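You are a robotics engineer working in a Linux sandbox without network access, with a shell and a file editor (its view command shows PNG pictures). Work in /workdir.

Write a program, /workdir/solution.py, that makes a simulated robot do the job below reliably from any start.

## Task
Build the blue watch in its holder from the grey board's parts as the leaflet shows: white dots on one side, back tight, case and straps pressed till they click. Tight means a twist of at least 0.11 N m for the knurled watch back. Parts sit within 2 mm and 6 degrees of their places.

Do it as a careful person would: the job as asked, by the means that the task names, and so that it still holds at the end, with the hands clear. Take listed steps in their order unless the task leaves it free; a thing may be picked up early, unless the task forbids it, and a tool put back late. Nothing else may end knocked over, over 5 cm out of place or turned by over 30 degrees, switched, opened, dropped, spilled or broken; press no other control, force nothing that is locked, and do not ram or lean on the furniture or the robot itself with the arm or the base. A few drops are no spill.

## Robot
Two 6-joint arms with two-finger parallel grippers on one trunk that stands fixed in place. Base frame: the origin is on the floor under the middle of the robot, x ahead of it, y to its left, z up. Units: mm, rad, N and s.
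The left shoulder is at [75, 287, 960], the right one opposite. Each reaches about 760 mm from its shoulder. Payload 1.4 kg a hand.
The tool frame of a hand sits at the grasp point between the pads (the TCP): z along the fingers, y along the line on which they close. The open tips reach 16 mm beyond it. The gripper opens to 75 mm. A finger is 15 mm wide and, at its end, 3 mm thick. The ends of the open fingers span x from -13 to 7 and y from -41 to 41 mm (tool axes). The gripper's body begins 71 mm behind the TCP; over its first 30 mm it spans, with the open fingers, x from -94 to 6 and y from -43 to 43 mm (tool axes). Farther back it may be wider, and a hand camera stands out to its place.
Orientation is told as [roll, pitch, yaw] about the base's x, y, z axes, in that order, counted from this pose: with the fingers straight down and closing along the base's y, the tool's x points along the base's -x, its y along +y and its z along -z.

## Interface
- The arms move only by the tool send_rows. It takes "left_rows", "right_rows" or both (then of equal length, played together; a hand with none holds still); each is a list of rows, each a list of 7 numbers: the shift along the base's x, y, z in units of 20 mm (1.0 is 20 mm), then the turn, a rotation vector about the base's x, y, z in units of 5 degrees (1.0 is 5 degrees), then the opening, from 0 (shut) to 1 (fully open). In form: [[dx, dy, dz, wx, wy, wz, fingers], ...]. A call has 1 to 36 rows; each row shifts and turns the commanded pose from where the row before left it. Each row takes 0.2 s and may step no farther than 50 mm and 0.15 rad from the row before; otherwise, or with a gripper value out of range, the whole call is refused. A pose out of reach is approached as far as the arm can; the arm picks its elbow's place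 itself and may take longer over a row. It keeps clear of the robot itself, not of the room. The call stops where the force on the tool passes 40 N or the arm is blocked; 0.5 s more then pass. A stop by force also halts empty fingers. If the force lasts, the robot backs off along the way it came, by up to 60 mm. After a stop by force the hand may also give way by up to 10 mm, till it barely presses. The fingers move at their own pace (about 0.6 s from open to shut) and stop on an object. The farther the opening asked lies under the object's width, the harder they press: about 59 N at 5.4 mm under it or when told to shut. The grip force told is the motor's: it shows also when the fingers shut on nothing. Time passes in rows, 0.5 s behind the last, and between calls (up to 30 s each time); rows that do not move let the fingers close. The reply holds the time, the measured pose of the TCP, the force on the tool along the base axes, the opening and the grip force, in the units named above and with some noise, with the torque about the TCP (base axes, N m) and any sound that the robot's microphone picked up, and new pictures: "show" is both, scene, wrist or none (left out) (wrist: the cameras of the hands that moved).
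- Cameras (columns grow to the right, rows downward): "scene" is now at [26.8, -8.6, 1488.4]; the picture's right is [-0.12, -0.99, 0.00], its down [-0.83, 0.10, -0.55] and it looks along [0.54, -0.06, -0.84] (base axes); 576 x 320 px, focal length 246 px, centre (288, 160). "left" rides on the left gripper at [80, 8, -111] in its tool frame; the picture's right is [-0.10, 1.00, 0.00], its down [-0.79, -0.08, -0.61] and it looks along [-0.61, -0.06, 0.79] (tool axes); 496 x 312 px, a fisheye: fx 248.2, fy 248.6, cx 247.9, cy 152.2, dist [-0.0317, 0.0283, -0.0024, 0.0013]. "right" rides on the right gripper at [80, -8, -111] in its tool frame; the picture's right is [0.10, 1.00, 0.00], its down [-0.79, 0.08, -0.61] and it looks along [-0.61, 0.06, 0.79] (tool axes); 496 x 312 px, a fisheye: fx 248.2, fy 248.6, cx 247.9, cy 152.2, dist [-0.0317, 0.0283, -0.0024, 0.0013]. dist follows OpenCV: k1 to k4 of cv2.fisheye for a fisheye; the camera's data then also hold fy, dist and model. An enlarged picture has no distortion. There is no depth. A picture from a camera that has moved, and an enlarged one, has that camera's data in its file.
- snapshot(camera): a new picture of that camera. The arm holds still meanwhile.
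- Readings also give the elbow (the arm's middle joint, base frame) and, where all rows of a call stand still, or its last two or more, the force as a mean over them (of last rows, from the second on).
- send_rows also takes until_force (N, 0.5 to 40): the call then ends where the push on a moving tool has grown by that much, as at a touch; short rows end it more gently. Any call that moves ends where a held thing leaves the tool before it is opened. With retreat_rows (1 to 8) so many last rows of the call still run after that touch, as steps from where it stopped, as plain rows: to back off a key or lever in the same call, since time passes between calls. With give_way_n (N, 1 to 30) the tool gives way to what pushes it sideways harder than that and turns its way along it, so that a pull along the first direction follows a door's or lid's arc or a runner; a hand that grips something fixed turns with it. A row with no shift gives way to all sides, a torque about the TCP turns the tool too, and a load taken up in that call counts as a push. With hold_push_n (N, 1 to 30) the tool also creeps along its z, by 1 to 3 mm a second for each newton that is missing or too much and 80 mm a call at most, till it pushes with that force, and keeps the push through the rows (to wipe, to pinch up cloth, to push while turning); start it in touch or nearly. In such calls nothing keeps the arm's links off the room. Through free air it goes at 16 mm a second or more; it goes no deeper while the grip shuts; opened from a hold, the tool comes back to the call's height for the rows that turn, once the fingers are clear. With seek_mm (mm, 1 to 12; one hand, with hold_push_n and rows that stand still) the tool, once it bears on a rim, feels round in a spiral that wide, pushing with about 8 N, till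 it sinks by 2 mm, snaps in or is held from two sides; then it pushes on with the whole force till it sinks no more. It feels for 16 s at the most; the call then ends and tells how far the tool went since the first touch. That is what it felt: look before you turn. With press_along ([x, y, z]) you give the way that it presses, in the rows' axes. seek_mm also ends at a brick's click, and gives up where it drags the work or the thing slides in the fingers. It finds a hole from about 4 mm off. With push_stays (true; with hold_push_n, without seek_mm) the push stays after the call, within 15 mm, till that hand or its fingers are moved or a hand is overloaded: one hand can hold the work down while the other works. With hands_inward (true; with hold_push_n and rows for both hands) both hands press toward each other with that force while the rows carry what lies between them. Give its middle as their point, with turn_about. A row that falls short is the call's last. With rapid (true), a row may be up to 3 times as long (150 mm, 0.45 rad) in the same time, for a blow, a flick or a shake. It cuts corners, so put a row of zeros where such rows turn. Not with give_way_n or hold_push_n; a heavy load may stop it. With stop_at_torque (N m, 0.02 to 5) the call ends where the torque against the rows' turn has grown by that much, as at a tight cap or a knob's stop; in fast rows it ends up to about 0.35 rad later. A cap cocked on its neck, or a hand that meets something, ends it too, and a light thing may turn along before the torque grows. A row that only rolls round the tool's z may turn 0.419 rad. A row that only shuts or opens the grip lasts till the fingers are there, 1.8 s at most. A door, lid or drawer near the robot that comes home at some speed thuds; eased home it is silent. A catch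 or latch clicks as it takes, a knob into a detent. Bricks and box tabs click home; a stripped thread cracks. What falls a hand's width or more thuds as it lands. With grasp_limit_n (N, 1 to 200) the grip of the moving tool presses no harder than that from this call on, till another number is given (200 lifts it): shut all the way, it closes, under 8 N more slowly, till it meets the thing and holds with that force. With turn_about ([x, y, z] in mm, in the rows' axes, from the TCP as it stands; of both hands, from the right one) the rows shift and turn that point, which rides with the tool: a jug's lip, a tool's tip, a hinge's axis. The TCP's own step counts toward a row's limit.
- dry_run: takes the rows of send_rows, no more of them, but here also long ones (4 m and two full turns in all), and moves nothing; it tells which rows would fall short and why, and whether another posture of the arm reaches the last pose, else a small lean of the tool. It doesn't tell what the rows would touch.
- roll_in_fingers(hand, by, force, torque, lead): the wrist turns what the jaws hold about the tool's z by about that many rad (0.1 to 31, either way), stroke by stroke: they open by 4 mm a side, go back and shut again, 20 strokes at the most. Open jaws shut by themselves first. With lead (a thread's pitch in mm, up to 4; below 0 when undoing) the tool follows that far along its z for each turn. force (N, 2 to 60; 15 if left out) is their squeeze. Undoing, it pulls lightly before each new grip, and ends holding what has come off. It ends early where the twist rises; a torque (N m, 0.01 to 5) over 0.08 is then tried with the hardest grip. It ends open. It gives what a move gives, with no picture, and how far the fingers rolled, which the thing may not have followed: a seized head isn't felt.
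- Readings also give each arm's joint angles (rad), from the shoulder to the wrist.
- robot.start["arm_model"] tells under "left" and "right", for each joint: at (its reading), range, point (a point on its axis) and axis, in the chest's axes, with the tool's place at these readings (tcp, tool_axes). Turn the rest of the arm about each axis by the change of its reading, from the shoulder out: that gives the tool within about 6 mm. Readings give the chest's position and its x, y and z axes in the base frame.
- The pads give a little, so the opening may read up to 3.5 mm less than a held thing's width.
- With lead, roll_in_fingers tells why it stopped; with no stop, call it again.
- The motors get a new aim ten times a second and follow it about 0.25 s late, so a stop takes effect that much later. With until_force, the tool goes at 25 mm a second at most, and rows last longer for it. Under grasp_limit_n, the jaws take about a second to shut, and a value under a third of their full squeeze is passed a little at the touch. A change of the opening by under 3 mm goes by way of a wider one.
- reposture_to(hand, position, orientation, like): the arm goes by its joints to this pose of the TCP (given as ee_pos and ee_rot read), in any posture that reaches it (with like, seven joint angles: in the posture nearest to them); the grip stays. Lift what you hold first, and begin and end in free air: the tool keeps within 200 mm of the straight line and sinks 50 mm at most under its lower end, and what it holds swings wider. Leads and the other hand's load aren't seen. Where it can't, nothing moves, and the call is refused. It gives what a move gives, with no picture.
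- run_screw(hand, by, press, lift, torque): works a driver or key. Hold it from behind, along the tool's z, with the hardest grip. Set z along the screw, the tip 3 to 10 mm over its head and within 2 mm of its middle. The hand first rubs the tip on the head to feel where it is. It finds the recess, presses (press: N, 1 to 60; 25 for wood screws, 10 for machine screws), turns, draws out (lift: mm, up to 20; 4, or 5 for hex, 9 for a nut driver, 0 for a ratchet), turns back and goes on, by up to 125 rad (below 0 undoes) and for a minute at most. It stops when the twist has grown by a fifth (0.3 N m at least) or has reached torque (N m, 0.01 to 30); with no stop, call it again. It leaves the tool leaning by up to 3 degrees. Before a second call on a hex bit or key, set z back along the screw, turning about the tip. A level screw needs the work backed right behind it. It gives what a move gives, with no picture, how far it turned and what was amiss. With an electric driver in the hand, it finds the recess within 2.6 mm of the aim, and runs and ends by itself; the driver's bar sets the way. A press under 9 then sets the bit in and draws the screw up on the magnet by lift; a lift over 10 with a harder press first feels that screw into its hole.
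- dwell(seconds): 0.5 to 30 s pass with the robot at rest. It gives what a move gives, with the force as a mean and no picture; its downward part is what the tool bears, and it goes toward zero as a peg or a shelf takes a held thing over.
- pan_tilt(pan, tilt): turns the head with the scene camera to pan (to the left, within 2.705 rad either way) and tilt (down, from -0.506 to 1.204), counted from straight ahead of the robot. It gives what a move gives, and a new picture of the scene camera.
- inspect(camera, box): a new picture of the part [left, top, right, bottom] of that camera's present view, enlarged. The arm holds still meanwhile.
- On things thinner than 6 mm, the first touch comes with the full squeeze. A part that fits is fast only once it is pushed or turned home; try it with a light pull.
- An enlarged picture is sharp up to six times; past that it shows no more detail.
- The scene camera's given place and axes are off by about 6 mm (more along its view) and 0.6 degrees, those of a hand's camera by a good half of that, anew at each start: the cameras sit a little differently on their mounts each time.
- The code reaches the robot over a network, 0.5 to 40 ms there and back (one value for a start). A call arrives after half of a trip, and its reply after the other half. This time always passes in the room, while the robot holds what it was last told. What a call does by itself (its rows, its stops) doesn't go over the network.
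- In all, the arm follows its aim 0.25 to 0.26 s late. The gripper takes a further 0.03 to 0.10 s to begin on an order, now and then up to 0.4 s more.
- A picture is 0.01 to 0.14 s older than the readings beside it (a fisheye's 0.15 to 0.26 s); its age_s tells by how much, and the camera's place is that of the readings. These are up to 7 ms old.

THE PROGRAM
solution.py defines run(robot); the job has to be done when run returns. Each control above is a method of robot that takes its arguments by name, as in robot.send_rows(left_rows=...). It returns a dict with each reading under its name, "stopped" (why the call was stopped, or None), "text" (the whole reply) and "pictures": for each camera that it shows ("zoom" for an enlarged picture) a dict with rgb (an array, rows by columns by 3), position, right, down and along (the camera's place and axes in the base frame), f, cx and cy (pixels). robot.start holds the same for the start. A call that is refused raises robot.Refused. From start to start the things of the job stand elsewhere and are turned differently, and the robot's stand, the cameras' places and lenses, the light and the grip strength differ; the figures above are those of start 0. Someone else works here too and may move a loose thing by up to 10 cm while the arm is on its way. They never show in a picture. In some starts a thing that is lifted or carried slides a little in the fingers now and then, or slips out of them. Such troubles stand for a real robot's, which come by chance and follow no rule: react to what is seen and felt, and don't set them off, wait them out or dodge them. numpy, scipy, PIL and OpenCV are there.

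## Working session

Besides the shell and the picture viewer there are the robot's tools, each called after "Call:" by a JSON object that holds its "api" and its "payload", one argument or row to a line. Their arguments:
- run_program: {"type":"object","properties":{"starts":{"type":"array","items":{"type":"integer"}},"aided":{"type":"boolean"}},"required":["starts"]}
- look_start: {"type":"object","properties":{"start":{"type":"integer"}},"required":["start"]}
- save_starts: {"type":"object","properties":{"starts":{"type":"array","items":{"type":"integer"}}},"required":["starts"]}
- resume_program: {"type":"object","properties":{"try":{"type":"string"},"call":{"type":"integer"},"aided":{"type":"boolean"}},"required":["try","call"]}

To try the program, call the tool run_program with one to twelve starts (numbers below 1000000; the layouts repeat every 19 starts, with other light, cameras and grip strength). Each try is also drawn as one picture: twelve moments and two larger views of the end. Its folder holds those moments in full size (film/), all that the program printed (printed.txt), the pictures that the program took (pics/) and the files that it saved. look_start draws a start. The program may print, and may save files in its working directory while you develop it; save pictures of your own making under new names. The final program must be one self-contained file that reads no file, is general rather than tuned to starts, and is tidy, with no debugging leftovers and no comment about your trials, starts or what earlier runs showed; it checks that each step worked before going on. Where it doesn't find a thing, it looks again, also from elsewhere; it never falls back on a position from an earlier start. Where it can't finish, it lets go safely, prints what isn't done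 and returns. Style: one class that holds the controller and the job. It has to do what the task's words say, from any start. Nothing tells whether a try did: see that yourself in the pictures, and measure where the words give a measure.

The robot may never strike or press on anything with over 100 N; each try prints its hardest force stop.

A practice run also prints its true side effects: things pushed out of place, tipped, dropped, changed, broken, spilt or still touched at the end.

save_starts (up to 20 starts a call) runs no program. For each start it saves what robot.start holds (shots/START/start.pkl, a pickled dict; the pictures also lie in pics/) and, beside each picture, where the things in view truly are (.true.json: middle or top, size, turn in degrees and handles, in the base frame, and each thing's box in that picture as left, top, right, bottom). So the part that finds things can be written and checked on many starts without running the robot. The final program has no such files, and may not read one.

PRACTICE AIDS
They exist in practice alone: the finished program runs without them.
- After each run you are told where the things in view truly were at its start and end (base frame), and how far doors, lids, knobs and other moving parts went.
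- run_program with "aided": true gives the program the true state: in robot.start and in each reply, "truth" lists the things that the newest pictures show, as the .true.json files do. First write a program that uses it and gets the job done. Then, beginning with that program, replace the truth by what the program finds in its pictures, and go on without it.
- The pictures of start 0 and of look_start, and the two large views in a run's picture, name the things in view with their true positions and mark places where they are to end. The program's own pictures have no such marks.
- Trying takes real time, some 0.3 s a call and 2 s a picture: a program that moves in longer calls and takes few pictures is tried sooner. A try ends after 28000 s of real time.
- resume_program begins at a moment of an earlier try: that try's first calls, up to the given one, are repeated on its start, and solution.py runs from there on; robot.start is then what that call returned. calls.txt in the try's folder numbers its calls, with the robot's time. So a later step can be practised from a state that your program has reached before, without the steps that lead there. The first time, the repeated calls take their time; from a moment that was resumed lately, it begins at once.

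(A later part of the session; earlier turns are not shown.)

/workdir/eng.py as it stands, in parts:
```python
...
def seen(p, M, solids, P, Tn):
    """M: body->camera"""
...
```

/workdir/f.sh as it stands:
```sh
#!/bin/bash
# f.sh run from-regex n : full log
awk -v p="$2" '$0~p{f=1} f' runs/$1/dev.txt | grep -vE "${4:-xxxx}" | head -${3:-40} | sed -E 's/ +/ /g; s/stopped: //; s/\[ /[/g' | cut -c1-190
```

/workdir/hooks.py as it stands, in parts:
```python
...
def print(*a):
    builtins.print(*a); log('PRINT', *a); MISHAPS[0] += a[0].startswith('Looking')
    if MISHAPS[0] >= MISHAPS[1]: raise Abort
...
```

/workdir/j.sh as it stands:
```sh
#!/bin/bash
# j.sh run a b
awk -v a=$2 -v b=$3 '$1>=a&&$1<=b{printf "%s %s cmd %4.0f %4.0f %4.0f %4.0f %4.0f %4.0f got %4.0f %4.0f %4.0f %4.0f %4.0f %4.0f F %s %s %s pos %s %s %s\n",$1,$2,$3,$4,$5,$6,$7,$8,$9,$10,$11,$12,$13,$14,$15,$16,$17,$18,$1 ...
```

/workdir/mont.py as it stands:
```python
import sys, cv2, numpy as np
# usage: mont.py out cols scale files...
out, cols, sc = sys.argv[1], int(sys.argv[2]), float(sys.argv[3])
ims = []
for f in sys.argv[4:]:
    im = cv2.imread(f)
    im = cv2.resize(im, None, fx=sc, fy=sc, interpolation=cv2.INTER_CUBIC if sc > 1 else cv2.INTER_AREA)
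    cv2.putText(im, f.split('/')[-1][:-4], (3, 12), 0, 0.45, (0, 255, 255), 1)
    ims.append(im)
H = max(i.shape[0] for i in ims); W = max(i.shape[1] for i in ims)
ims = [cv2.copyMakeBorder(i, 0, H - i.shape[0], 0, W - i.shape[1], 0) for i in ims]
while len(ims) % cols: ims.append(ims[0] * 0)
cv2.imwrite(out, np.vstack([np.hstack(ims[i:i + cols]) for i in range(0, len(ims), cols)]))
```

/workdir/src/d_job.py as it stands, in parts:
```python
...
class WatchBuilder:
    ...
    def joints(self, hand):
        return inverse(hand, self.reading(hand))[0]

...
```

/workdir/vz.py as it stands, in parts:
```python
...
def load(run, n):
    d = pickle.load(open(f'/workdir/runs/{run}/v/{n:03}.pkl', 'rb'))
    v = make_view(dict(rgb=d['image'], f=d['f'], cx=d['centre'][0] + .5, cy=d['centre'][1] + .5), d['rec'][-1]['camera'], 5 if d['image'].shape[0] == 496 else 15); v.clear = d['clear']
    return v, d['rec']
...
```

View /tmp/m.png

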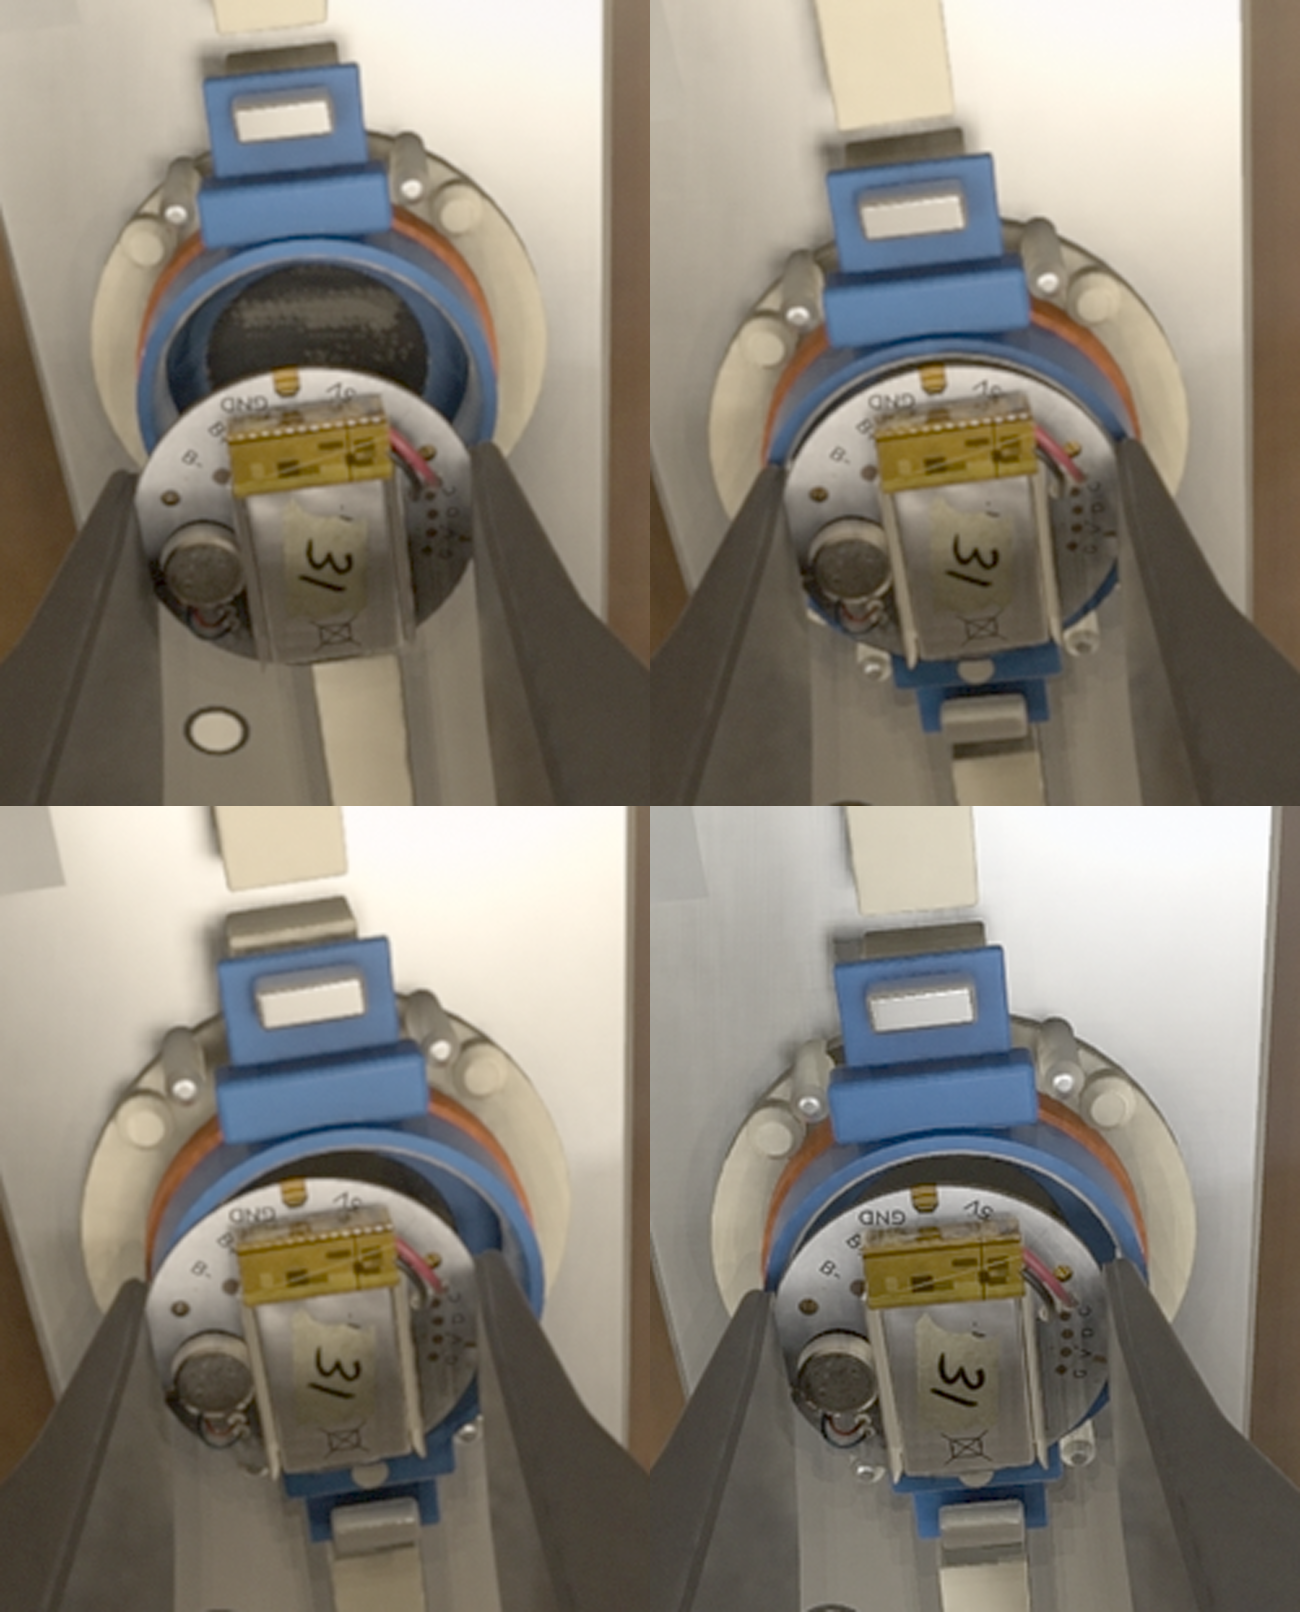

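```bash
cd /workdir && ls shots/0 shots/0/pics 2>/dev/null | head -20; python3 - <<'E'
import json,glob
f=sorted(glob.glob('/workdir/shots/0/**/*scene*.true.json',recursive=True))[0]
d=json.load(open(f))
d=d if isinstance(d,list) else d.get('things',d)
for t in d:
    if any(k in t['name'] for k in ('display','ring','case','back','strap','bezel')): print({k:v for k,v in t.items() if k!='box'})
E
cat x8.py
```

```text
shots/0:
pics
start.pkl

shots/0/pics:
000_left.json
000_left.png
000_left.true.json
000_right.json
000_right.png
000_right.true.json
000_scene.json
000_scene.png
000_scene.true.json
{'name': 'orange bezel', 'centre': [578.0, -78.0, 797.0], 'size': [42.0, 42.0, 6.0], 'yaw': -100.0, 'tilt': 0, 'foot_top_z': [794.0, 800.0]}
{'name': 'round display board', 'centre': [549.0, -245.0, 798.0], 'size': [35.0, 35.0, 8.0], 'yaw': -100.0, 'tilt': 0, 'foot_top_z': [794.0, 802.0]}
{'name': 'blue watch case', 'centre': [421.0, -99.0, 792.0], 'size': [71.0, 40.0, 12.0], 'yaw': 133.0, 'tilt': 18, 'foot_top_z': [774.0, 811.0]}
{'name': 'knurled watch back', 'centre': [499.0, -140.0, 798.0], 'size': [42.0, 42.0, 7.0], 'yaw': -100.0, 'tilt': 0, 'foot_top_z': [794.0, 801.0]}
{'name': 'buckle strap', 'centre': [485.0, -223.0, 797.0], 'size': [81.0, 22.0, 4.0], 'yaw': -100.0, 'tilt': 0, 'foot_top_z': [794.0, 799.0]}
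{'name': 'holed strap', 'centre': [443.0, -168.0, 797.0], 'size': [106.0, 20.0, 4.0], 'yaw': 80.0, 'tilt': 0, 'foot_top_z': [794.0, 799.0]}
{'name': 'case back', 'centre': [680.0, -270.0, 785.0], 'size': [38.0, 38.0, 3.0], 'yaw': -90.0, 'tilt': 0, 'foot_top_z': [783.0, 786.0]}
{'name': 'smudged case back', 'centre': [680.0, -318.0, 785.0], 'size': [38.0, 38.0, 3.0], 'yaw': -90.0, 'tilt': 0, 'foot_top_z': [783.0, 786.0]}

def run(robot):
    b = WatchBuilder(Spy(robot)); b.survey(); b.calibrate('right'); b.spot_on_rests(); h = 'right'
    for turn, along, tips in ((-90, 0, 5.3), (-90, 9, 5.3), (90, -10, 5.3), (0, 0, 5.3), (45, 0, 5.3), (-90, 0, 6.8)):
        PARTS['display'].tips = tips; tool = grasp('display', along, turn, 0); b.openings[h] = 42.
        b.travel(h, raised(b.places['display'] @ tool, 12)); b.see(h, 'display', 14); b.settle(h, raised(b.places['display'] @ tool, 4), 1, 1.5); b.see(h, 'display', 5)
        b.settle(h, b.places['display'] @ tool, .8, .5); before = inv(b.places['display']) @ b.tool(h) @ pose((.6, 0, 16)) @ DOWN
        b.set_fingers(h, 0.); b.send(h, [np.zeros(6)] * 2); w = b.reply[h + '_width']; shot(b, 'grip', h, b.places['display'][:3, 3], 32)
        log('PROBE', turn, along, tips, 'width', w, fmt(before), TRUTH.get(TN['display']))
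        b.set_fingers(h, 42.)
```

```bash
cd /workdir && cat > t19.py <<'E'
import re,glob,sys
for d in sorted(glob.glob('runs/0[3-9][0-9]_start*')):
    try: L=open(d+'/dev.txt').read().split('\n')
    except: continue
    for i,l in enumerate(L):
        if l.startswith('drop_in '+sys.argv[1]):
            j=i+1; seen=rel=mv=''
            while j<len(L) and not re.match(r'  RESULT|PRINT',L[j]):
                if L[j].startswith('  seen [') : seen=L[j]
                if L[j].startswith('  moved in'): mv=L[j][18:]
                j+=1
            if mv and j<len(L): print(d[5:],*[re.sub(' +',' ',x).replace('[ ','[') for x in (seen[6:].split('case')[0],'mv',mv,'->',L[j][8:])])
E
python3 t19.py display | cut -c1-210; ./f.sh 038_start4 'drop_in display' 200 | grep -E 'RESULT|clicked' | cut -c1-150
```

```text
030_start2  [0.06 -0.12 12.28 -0.65 0.39 -0.81]  mv  [2.7 -5. -0.8 -1.3 -0.4 0.1] ->  True [0.2 0.3 0.5 0.3 -0.6 -4.1] true (304, [411.0, 160.0, 802.0], -94.0, 0)
035_start1  [0.04 0.17 13.31 -0.04 -0.54 1.44]  mv  [0. 0.5 0.1 0. 0.1 0.1] ->  False [-0.5 -0.1 0.4 0.5 -0. 5.8] true (316, [409.0, 160.0, 802.0], -83.0, 0)
037_start0  [0.07 0.36 12.75 -0.59 0.51 -0.22]  mv  [3.2 -1.2 0.3 -0.2 -0.7 -0.3] ->  True [-0. -0.1 0.4 0.3 -0.6 -1. ] true (330, [460.0, 159.0, 802.0], -91.0, 0)
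037_start12  [-0.31 0.27 12.05 -0.47 -0.16 -0.39]  mv  [-0.9 0.7 0.1 0.5 0. -0.1] ->  True [-0.6 -0.1 0.5 0. -0.1 -1.3] true (390, [460.0, 10.0, 802.0], -91.0, 0)
037_start16  [-0.25 0.15 12. -0.86 0.5 -0.07]  mv  [0.5 -0.2 -0.6 -0.2 -0.3 -0. ] ->  True [-0.4 0. 0.4 0.3 -0.1 1.6] true (434, [409.0, 10.0, 802.0], -88.0, 0)
037_start4  [-0.22 0.29 12.57 0.1 0.04 -0.34]  mv  [2. -0.4 0.2 -0.1 -0.5 -0.2] ->  False [-1. 1.8 1.6 -1.5 -0.6 -1.9] true (284, [411.0, 210.0, 802.0], -91.0, 0)
038_start0  [-0.4 0.08 14.27 -0.16 -0.32 0.24]  mv  [0.2 0.3 -0.4 -0. -0.1 0.1] ->  False [0.1 0.1 0.2 0.2 -0.4 2.3] true (284, [460.0, 160.0, 802.0], -87.0, 0)
038_start14  [-0.34 0.1 13.5 0.46 0.08 -0.15]  mv  [-0.1 -0.1 -0.2 -0.1 0.2 0.1] ->  False [0.4 0.3 0.3 0.2 0.1 4.7] true (285, [410.0, 210.0, 802.0], -85.0, 0)
038_start3  [0.02 0.12 12.57 -0.34 -0.81 -0.2 ]  mv  [0.5 -0.4 0.1 -0. -0.1 -0.1] ->  False [0.1 -0.4 1.5 6.3 -1.6 -3.6] true (293, [460.0, 160.0, 803.0], -103.0, 5)
038_start4  [-0.15 0.18 12.96 0.25 -0.58 0.03]  mv  [-1.9 0.8 -1.2 0.1 0.4 -0.2] ->  False [-0.3 -0.1 1.4 4.4 -2.8 2. ] true (279, [410.0, 210.0, 803.0], -87.0, 5)
038_start5  [0.09 -0.35 12.48 -0.49 -0.67 0.44]  mv  [0.1 -0.3 -0.6 -0.1 -0.2 0.1] ->  False [-0.1 0.4 1.6 -3.4 2.9 -1.8] true (323, [460.0, 110.0, 803.0], -91.0, 5)
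038_start6  [0.06 0.38 12.19 0.02 -0.21 1.59]  mv  [0.6 -0.1 -0.1 -0.1 -0.1 0.2] -> oking again, since the case has left its seat.
038_start8  [0.39 -0.46 13.64 -0.26 -1.1 0.01]  mv  [-0.1 -0.1 0.2 -0. -0.1 0. ] ->  True [-0.4 -0.2 0.2 0.1 -0.2 0.1] true (352, [460.0, 210.0, 802.0], -89.0, 0)
 RESULT False [-0.3 -0.1 1.4 4.4 -2.8 2. ] true (279, [410.0, 210.0, 803.0], -87.0, 5)
 clicked False F [-0.8, -0.5, 6.7] tip [0.66 0.12 10.49] rpy[-0.4 0.6 -9.4]
 clicked False F [2.4, 0.7, 8.2] tip [0.17 -1.79 10.19] rpy[-0.1 0.6 -10.5]
 RESULT False [-0.2 -0.1 1.4 4.5 -3. 2. ] true (317, [409.0, 209.0, 803.0], -87.0, 5)
 clicked False F [-0.2, -0.1, 6.2] tip [-1.21 0.4 10.25] rpy[-0.6 0.9 -9.4]
 clicked False F [0.9, 0.3, 7.7] tip [-1.95 -0.96 10.35] rpy[-0.2 0.8 -10.9]
 RESULT False [-0.3 -0.1 1.3 4.6 -2.9 2. ] true (356, [409.0, 209.0, 803.0], -88.0, 5)
 clicked False F [-0.2, -0.6, 7.7] tip [0.38 -0.12 10.45] rpy[-0.3 1. -9.6]
 clicked False F [1.3, 0.2, 7.1] tip [-0.56 -1.63 10.45] rpy[0. 0.9 -11. ]
 RESULT False [-0.3 -0.1 1.4 4.5 -3. 2.1] true (401, [409.0, 209.0, 803.0], -88.0, 5)
 clicked False F [0.1, 0.0, 7.4] tip [2.24 -0.87 10.05] rpy[-0.3 0. -9.3]
 clicked False F [2.2, 0.3, 9.5] tip [1.65 -2.14 10.05] rpy[0.1 0.1 -10.4]
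 RESULT False [-0.3 -0.1 1.3 4.5 -3.1 2.3] true (443, [409.0, 209.0, 803.0], -88.0, 5)
 clicked False F [0.6, -0.2, 7.4] tip [1.14 -0.58 10.58] rpy[-0.8 0.9 -9.6]
 clicked False F [-0.3, 0.5, 7.1] tip [0.23 -1.92 10.28] rpy[-0.7 1.1 -11.2]
 RESULT False [-0.3 -0.1 1.3 4.5 -3. 2.3] true (489, [409.0, 209.0, 803.0], -87.0, 5)
 clicked False F [-0.1, 0.8, 6.2] tip [0.33 -0.15 10.04] rpy[-0.3 0.4 -9.5]
 clicked False F [1.6, 0.4, 7.4] tip [-0.21 -1.8 10.14] rpy[-0.1 0.2 -10.6]
 RESULT False [-0.3 -0.1 1.4 4.3 -3. 2.5] true (525, [409.0, 209.0, 803.0], -87.0, 5)
 clicked False F [-0.6, -0.1, 6.5] tip [-0.23 1.09 10.48] rpy[0.4 0.8 -9.7]
 clicked False F [2.1, 0.9, 6.9] tip [-0.49 -0.52 8.77] rpy[0.3 0.4 -11.3]
 RESULT True [-0.5 -0.1 0.3 0.7 -0.1 1.2] true (578, [409.0, 209.0, 802.0], -88.0, 0)
```

```bash
cd /workdir && cat > t20.py <<'E'
import glob,numpy as np
np.set_printoptions(suppress=True,linewidth=200,precision=0)
allW=[];allF=[]
for d in sorted(glob.glob('runs/03[78]_start*')):
    W={'l':np.zeros(6),'r':np.zeros(6)}; out=[]; mx=0; F=[]
    for l in open(d+'/joints.txt'):
        p=l.split(); n=int(p[0]); h=p[1]; v=np.array(p[2:],float); cmd,got,f,pos=v[:6],v[6:12],v[12:15],v[15:]
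        if np.abs(cmd).max()>65 or (abs(cmd[1]) in (8,25) and np.abs(cmd).sum()==abs(cmd[1])): W[h]=np.zeros(6); continue
        W[h]=W[h]+cmd-got
        if pos[2]>838: allW.append(np.abs(W[h])); F.append(f)
        if np.abs(W[h]).max()>45: out.append((n,int(np.abs(W[h]).argmax()),int(np.abs(W[h]).max()),round(float(np.linalg.norm(f)))))
    F=np.array(F); print(d[5:],'free F max',np.abs(F).max(0).round(1).tolist(),len(out),out[::max(1,len(out)//6)])
allW=np.array(allW); print(len(allW),np.percentile(allW,[50,95,99,100],axis=0))
E
python3 t20.py
```

```text
037_start0 free F max [3.5, 3.1, 2.2] 201 [(656, 4, 47, 3), (692, 4, 87, 5), (859, 3, 56, 4), (911, 3, 47, 8), (1060, 4, 86, 5), (1453, 1, 53, 5), (2318, 2, 46, 8)]
037_start12 free F max [4.5, 3.1, 1.9] 573 [(496, 3, 52, 2), (755, 2, 115, 4), (853, 2, 152, 2), (952, 2, 132, 1), (1051, 2, 213, 1), (1150, 2, 213, 4), (1464, 2, 48, 5)]
037_start16 free F max [3.0, 4.0, 1.9] 0 []
037_start4 free F max [3.3, 2.5, 2.9] 156 [(39, 2, 95, 3), (1346, 4, 53, 1), (1621, 4, 57, 6), (2510, 4, 60, 3), (2576, 4, 47, 4), (2801, 4, 66, 5)]
038_start0 free F max [3.4, 3.5, 1.5] 0 []
038_start12 free F max [3.1, 2.7, 1.8] 2 [(263, 2, 54, 2), (340, 3, 52, 10)]
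038_start14 free F max [3.7, 2.5, 1.9] 0 []
038_start3 free F max [3.4, 2.5, 2.3] 4 [(1228, 4, 48, 3), (1229, 4, 52, 3), (1230, 4, 56, 2), (1231, 4, 52, 3)]
038_start4 free F max [3.7, 3.5, 1.8] 6 [(28, 1, 57, 1), (39, 2, 46, 2), (45, 2, 46, 2), (46, 2, 49, 3), (47, 2, 52, 2), (48, 2, 46, 1)]
038_start5 free F max [3.3, 3.3, 2.0] 0 []
038_start6 free F max [3.4, 3.5, 1.5] 98 [(298, 4, 47, 6), (339, 3, 53, 5), (360, 3, 60, 7), (378, 3, 104, 8), (395, 4, 158, 10), (413, 4, 136, 11), (430, 3, 141, 11)]
038_start8 free F max [4.4, 3.1, 1.8] 7 [(27, 1, 45, 1), (156, 3, 53, 6), (157, 3, 61, 8), (616, 2, 48, 5), (780, 3, 45, 5), (781, 3, 46, 5), (782, 3, 48, 4)]
3042 [[  1.   5.   7.   5.   3.   2.]
 [  4.  28.  22.  14.  11.   9.]
 [  6.  34.  30.  20.  14.  12.]
 [ 14.  70. 189. 180. 111.  20.]]
```

```bash
cd /workdir && ./j.sh 038_start5 1336 1362; python3 mont.py /tmp/m.png 2 1.2 runs/038_start5/v/138.jpg runs/038_start5/v/139.jpg runs/038_start5/film/11*.png; grep -c . runs/038_start5/dev.txt; grep -E 'PRINT|^mount|^drop_in|^nudge|^stroke' runs/038_start5/dev.txt | cut -c1-110
```

```text
1336 l cmd 0 0 13 -6 0 -4 got -0 0 33 -15 -2 -3 F -1.5 1.9 -0.3 pos 389.9 -34.5 838.6
1337 l cmd 0 0 -15 3 8 0 got -0 0 -16 5 5 -2 F -0.4 0.8 -0.3 pos 392.4 -36.7 842.3
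1339 l cmd 0 -13 -62 75 -0 -0 got -0 -2 -71 73 0 0 F -0.5 0.7 0.5 pos 394.2 -37.9 861.3
1340 l cmd -5 -20 27 -8 4 15 got -2 -2 17 -2 0 9 F 1.7 -2.1 0.2 pos 390.2 -35.5 857.8
1341 l cmd 0 -10 0 0 0 2 got -0 -9 2 0 0 -2 F 0.0 0.4 -0.5 pos 390.5 -36.6 861.4
1342 l cmd -2 42 128 -167 2 4 got -4 6 138 -172 4 9 F -0.7 -0.1 0.4 pos 391.5 -38.7 824.9
1343 l cmd 0 19 0 -5 0 0 got -1 24 2 -7 1 0 F -1.5 2.2 -0.3 pos 389.1 -37.2 813.0
1345 l cmd 0 16 0 -20 0 4 got -0 14 0 -18 -1 5 F -0.8 1.6 0.2 pos 390.4 -39.1 807.1
1346 l cmd 0 3 0 4 0 -4 got -0 0 0 -2 0 2 F -0.7 1.0 0.4 pos 390.4 -39.1 806.8
1347 l cmd 0 3 0 2 0 -2 got -0 10 -4 6 1 0 F -1.5 0.8 -0.1 pos 389.2 -38.1 802.7
1348 l cmd 0 0 12 -14 0 -3 got -0 2 0 -6 0 -4 F 0.1 0.3 0.7 pos 389.9 -38.5 801.9
1349 l cmd 0 0 4 -2 0 0 got -0 0 0 0 0 0 F 0.1 0.3 1.9 pos 389.9 -38.5 801.8
1350 l cmd 0 0 4 -2 0 0 got -2 0 2 -3 2 0 F 0.6 -1.4 2.6 pos 390.0 -38.8 801.6
1351 l cmd 0 0 2 0 0 0 got -0 -2 5 -5 0 0 F 0.8 -2.6 3.5 pos 390.0 -38.8 801.6
1352 l cmd 0 0 2 0 0 0 got 2 -3 7 -4 -2 0 F -1.1 1.6 1.3 pos 389.8 -38.1 801.1
1353 l cmd 0 0 5 0 -5 -2 got -2 0 0 0 0 -2 F -0.3 0.6 3.5 pos 389.6 -38.5 801.1
1354 l cmd 0 0 2 0 0 -2 got -0 0 0 0 0 0 F 0.3 -1.1 2.9 pos 389.7 -38.5 801.1
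1355 l cmd 0 0 2 0 0 0 got 2 -2 2 -1 0 0 F 1.3 -1.3 4.1 pos 389.9 -38.3 801.1
1356 l cmd 0 0 2 0 0 0 got 1 0 0 0 -1 0 F 1.2 -1.1 3.8 pos 390.3 -37.8 801.1
1357 l cmd 0 0 2 0 -2 -2 got -1 0 0 0 1 0 F 1.0 -2.3 2.7 pos 390.1 -38.0 801.0
1358 l cmd 0 0 2 0 -2 0 got -0 -2 5 -6 0 0 F 1.5 -1.3 5.0 pos 389.7 -38.3 801.0
709
mount bezel @call 16 t=45.3 real 72
drop_in bezel @call 68 t=137.9 real 151
mount case @call 103 t=181.2 real 197
drop_in case @call 166 t=294.6 real 293
mount display @call 218 t=357.0 real 353
drop_in display @call 286 t=476.5 real 448
nudge display @call 323 t=524.3 real 507
nudge display @call 378 t=589.8 real 561
nudge display @call 421 t=642.7 real 606
nudge display @call 467 t=698.6 real 657
nudge display @call 510 t=752.3 real 706
nudge display @call 568 t=820.2 real 773
nudge display @call 617 t=880.0 real 825
PRINT Looking again, since the display does not go home.
mount display @call 669 t=965.7 real 920
nudge display @call 681 t=985.2 real 943
nudge display @call 732 t=1047.2 real 999
mount ring @call 775 t=1100.4 real 1049
drop_in ring @call 850 t=1225.5 real 1163
mount back @call 874 t=1259.5 real 1201
drop_in back @call 929 t=1363.3 real 1294
stroke @call 976 t=1420.4 real 1360
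stroke @call 994 t=1451.9 real 1385
stroke @call 1025 t=1492.2 real 1424
stroke @call 1055 t=1534.0 real 1454
stroke @call 1073 t=1565.2 real 1482
stroke @call 1090 t=1598.9 real 1512
stroke @call 1114 t=1633.6 real 1539
mount buckle strap @call 1144 t=1672.6 real 1575
drop_in buckle strap @call 1222 t=1795.7 real 1658
mount holed strap @call 1289 t=1877.4 real 1725
PRINT Looking again, since the holed strap slipped out of the left hand.
PRINT Looking again, since the left arm was stopped in row 2 (left hand): the held thing left the tool; the co
```

View /tmp/m.png

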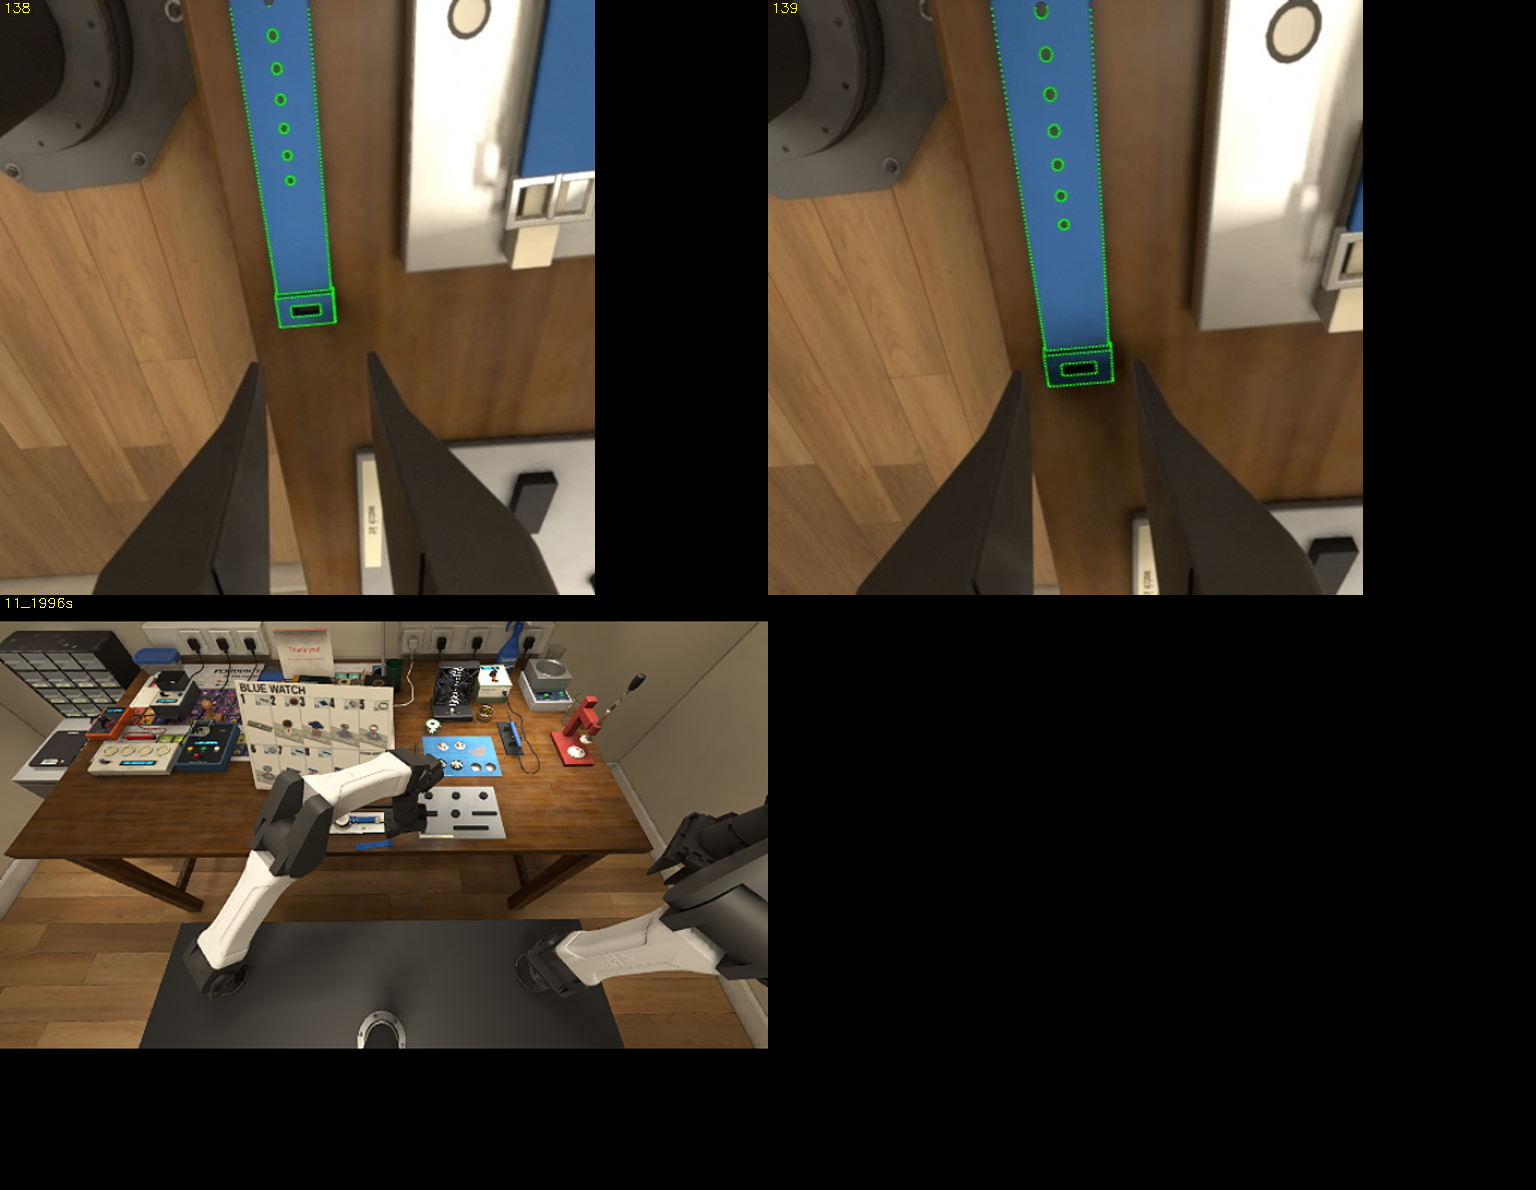

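```bash
cd /workdir && for s in 0 14 3 5; do echo start $s; ./f.sh 038_start$s 'drop_in display' 400 | awk '/^mount ring/{exit} {print}' | grep -E 'RESULT|clicked' | sed 's/clicked False//; s/RESULT//' | cut -c1-110; done; grep -E 'turned' runs/038_start8/dev.txt | cut -c1-220;  grep -E 'TRUTH' runs/038_start8/dev.txt | grep -oE "'display': \([^)]*\)"
```

```text
start 0
  False [0.1 0.1 0.2 0.2 -0.4 2.3] true (284, [460.0, 160.0, 802.0], -87.0, 0)
  F [-0.1, 0.0, 7.5] tip [2.03 -0.96 8.54] rpy[-0.2 0.3 -10. ]
  F [2.0, -0.7, 8.5] tip [1.87 -1.51 8.34] rpy[-0.4 0.1 -11.1]
  True [-0.3 0.2 0.2 0.1 -0.4 1.5] true (326, [459.0, 161.0, 802.0], -88.0, 0)
start 14
  False [0.4 0.3 0.3 0.2 0.1 4.7] true (285, [410.0, 210.0, 802.0], -85.0, 0)
  F [1.1, 0.2, 8.2] tip [-0.95 -0.5 8.37] rpy[-0.8 0.2 -10.2]
  F [-0.4, -0.8, 6.3] tip [-1.4 -0.25 8.47] rpy[-0.8 0.4 -13.7]
  True [-0.2 0.6 0.3 0.4 -0.1 2.3] true (322, [410.0, 211.0, 802.0], -87.0, 0)
start 3
  False [0.1 -0.4 1.5 6.3 -1.6 -3.6] true (293, [460.0, 160.0, 803.0], -103.0, 5)
  F [-0.7, -0.7, 7.2] tip [-1.29 -0.29 7.62] rpy[-0.4 1.1 -9.3]
  F [-0.8, 1.4, 5.9] tip [-1.46 -2.62 7.5 ] rpy[0.1 1.1 -6.4]
  True [0.1 -0.3 0.5 0.3 -0.4 0.5] true (334, [460.0, 160.0, 803.0], -103.0, 5)
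start 5
  False [-0.1 0.4 1.6 -3.4 2.9 -1.8] true (323, [460.0, 110.0, 803.0], -91.0, 5)
  F [0.2, -0.2, 7.7] tip [-1.55 -0.85 8.35] rpy[0.2 0.5 -9.8]
  F [-0.3, -0.3, 7.1] tip [-0.96 1.47 8.06] rpy[-0.1 1. -8.6]
  False [-0.2 1. 1.8 -1.5 2.5 -0.9] true (378, [460.0, 111.0, 803.0], -91.0, 5)
  F [2.9, -0.1, 6.6] tip [0.7 -1.04 9.03] rpy[-0.5 -0. -10.3]
  F [-2.5, 0.3, 5.5] tip [1.16 0. 9.14] rpy[-0.4 0.5 -10.1]
  False [0.1 0.3 1.4 -3.3 2.8 -1.6] true (421, [460.0, 110.0, 803.0], -91.0, 5)
  F [-0.7, 0.4, 6.4] tip [-0.4 0.37 8.28] rpy[-0.3 0.4 -11. ]
  F [-2.0, 0.0, 6.3] tip [0.12 1.55 7.69] rpy[-0.4 1.1 -10.3]
  False [0.2 0.3 1.3 -3.3 2.8 -1.3] true (467, [461.0, 110.0, 803.0], -90.0, 5)
  F [0.4, 0.4, 7.1] tip [-1.54 1.04 8.84] rpy[0.7 0.3 -9.5]
  F [-2.8, 0.3, 5.3] tip [-1.38 2.2 8.66] rpy[0.1 1.2 -8.8]
  False [0.2 0.2 1.3 -3.4 2.9 -1.4] true (510, [461.0, 110.0, 803.0], -90.0, 5)
  F [-1.4, 0.4, 6.8] tip [2.81 -1.44 9.08] rpy[-0.2 -0.3 -9.1]
  F [-0.9, 0.5, 5.7] tip [3. -0.44 9.09] rpy[-0.3 0.2 -8.4]
  False [0.1 0.3 1.3 -3.1 2.9 -1.6] true (568, [460.0, 111.0, 803.0], -91.0, 5)
  F [-0.8, 0.3, 6.5] tip [-0.06 0.2 8.24] rpy[-0. 0.4 -9.4]
  F [-0.9, -0.8, 7.0] tip [0.23 0.88 7.95] rpy[-0.5 1.1 -8.4]
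  False [0.1 0.3 1.3 -3.3 2.9 -1.7] true (617, [460.0, 111.0, 803.0], -91.0, 5)
  F [-1.5, 0.1, 6.9] tip [-0.56 0.49 8.7 ] rpy[-0.2 0.2 -9.5]
  F [-1.2, 0.3, 6.1] tip [-0.46 1.64 8.61] rpy[-0.3 0.6 -8.5]
  False [-0.2 0.5 1.6 -3.2 2.8 -1.7] true (681, [460.0, 111.0, 803.0], -91.0, 5)
  F [2.0, -0.5, 7.4] tip [1.53 -0.95 8.93] rpy[-0.5 -0. -10.4]
  F [-1.9, 0.3, 6.6] tip [1.44 0.1 8.64] rpy[-0.7 0.4 -9.2]
  False [-0.2 0.5 1.6 -3. 2.8 -1.8] true (732, [460.0, 111.0, 803.0], -91.0, 5)
  F [1.2, 0.3, 7.6] tip [-0.42 -0.15 7.9 ] rpy[-0.2 0.1 -10.2]
  F [-0.4, -0.5, 7.2] tip [-0.01 0.37 8.11] rpy[-0.2 0.9 -9.2]
  True [0.1 0.4 0.3 0.3 -0.5 -0.7] true (775, [460.0, 111.0, 802.0], -90.0, 0)
  turned 190 {'holder': ([460.0, 210.0, 793.0], -90.0, 0), 'case': ([460.0, 211.0, 803.0], -91.0, 0), 'display': ([460.0, 211.0, 802.0], -89.0, 0), 'back': ([460.0, 211.0, 811.0], 37.0, 0)}
  turned 190 {'holder': ([460.0, 210.0, 793.0], -90.0, 0), 'case': ([460.0, 210.0, 803.0], -90.0, 0), 'display': ([460.0, 210.0, 802.0], -86.0, 0), 'back': ([460.0, 210.0, 810.0], -152.0, 0)}
  turned 12 {'holder': ([460.0, 210.0, 793.0], -90.0, 0), 'case': ([460.0, 210.0, 803.0], -89.0, 0), 'display': ([460.0, 210.0, 802.0], -86.0, 0), 'back': ([460.0, 210.0, 810.0], -166.0, 0)}
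  turned 143 {'holder': ([460.0, 210.0, 793.0], -90.0, 0), 'case': ([460.0, 210.0, 803.0], -90.0, 0), 'display': ([460.0, 210.0, 802.0], -85.0, 0), 'back': ([460.0, 210.0, 810.0], 51.0, 0)}
  turned 4 {'holder': ([460.0, 210.0, 793.0], -90.0, 0), 'case': ([460.0, 210.0, 803.0], -90.0, 0), 'display': ([459.0, 210.0, 802.0], -85.0, 0), 'back': ([460.0, 210.0, 810.0], 46.0, 0)}
'display': (352, [460.0, 210.0, 802.0], -89.0, 0)
'display': (397, [460.0, 210.0, 802.0], -89.0, 0)
'display': (571, [459.0, 210.0, 802.0], -85.0, 0)
'display': (583, [459.0, 210.0, 802.0], -85.0, 0)
'display': (710, [460.0, 210.0, 802.0], -86.0, 0)
'display': (843, [460.0, 209.0, 802.0], -86.0, 0)
'display': (846, [460.0, 209.0, 802.0], -86.0, 0)
```

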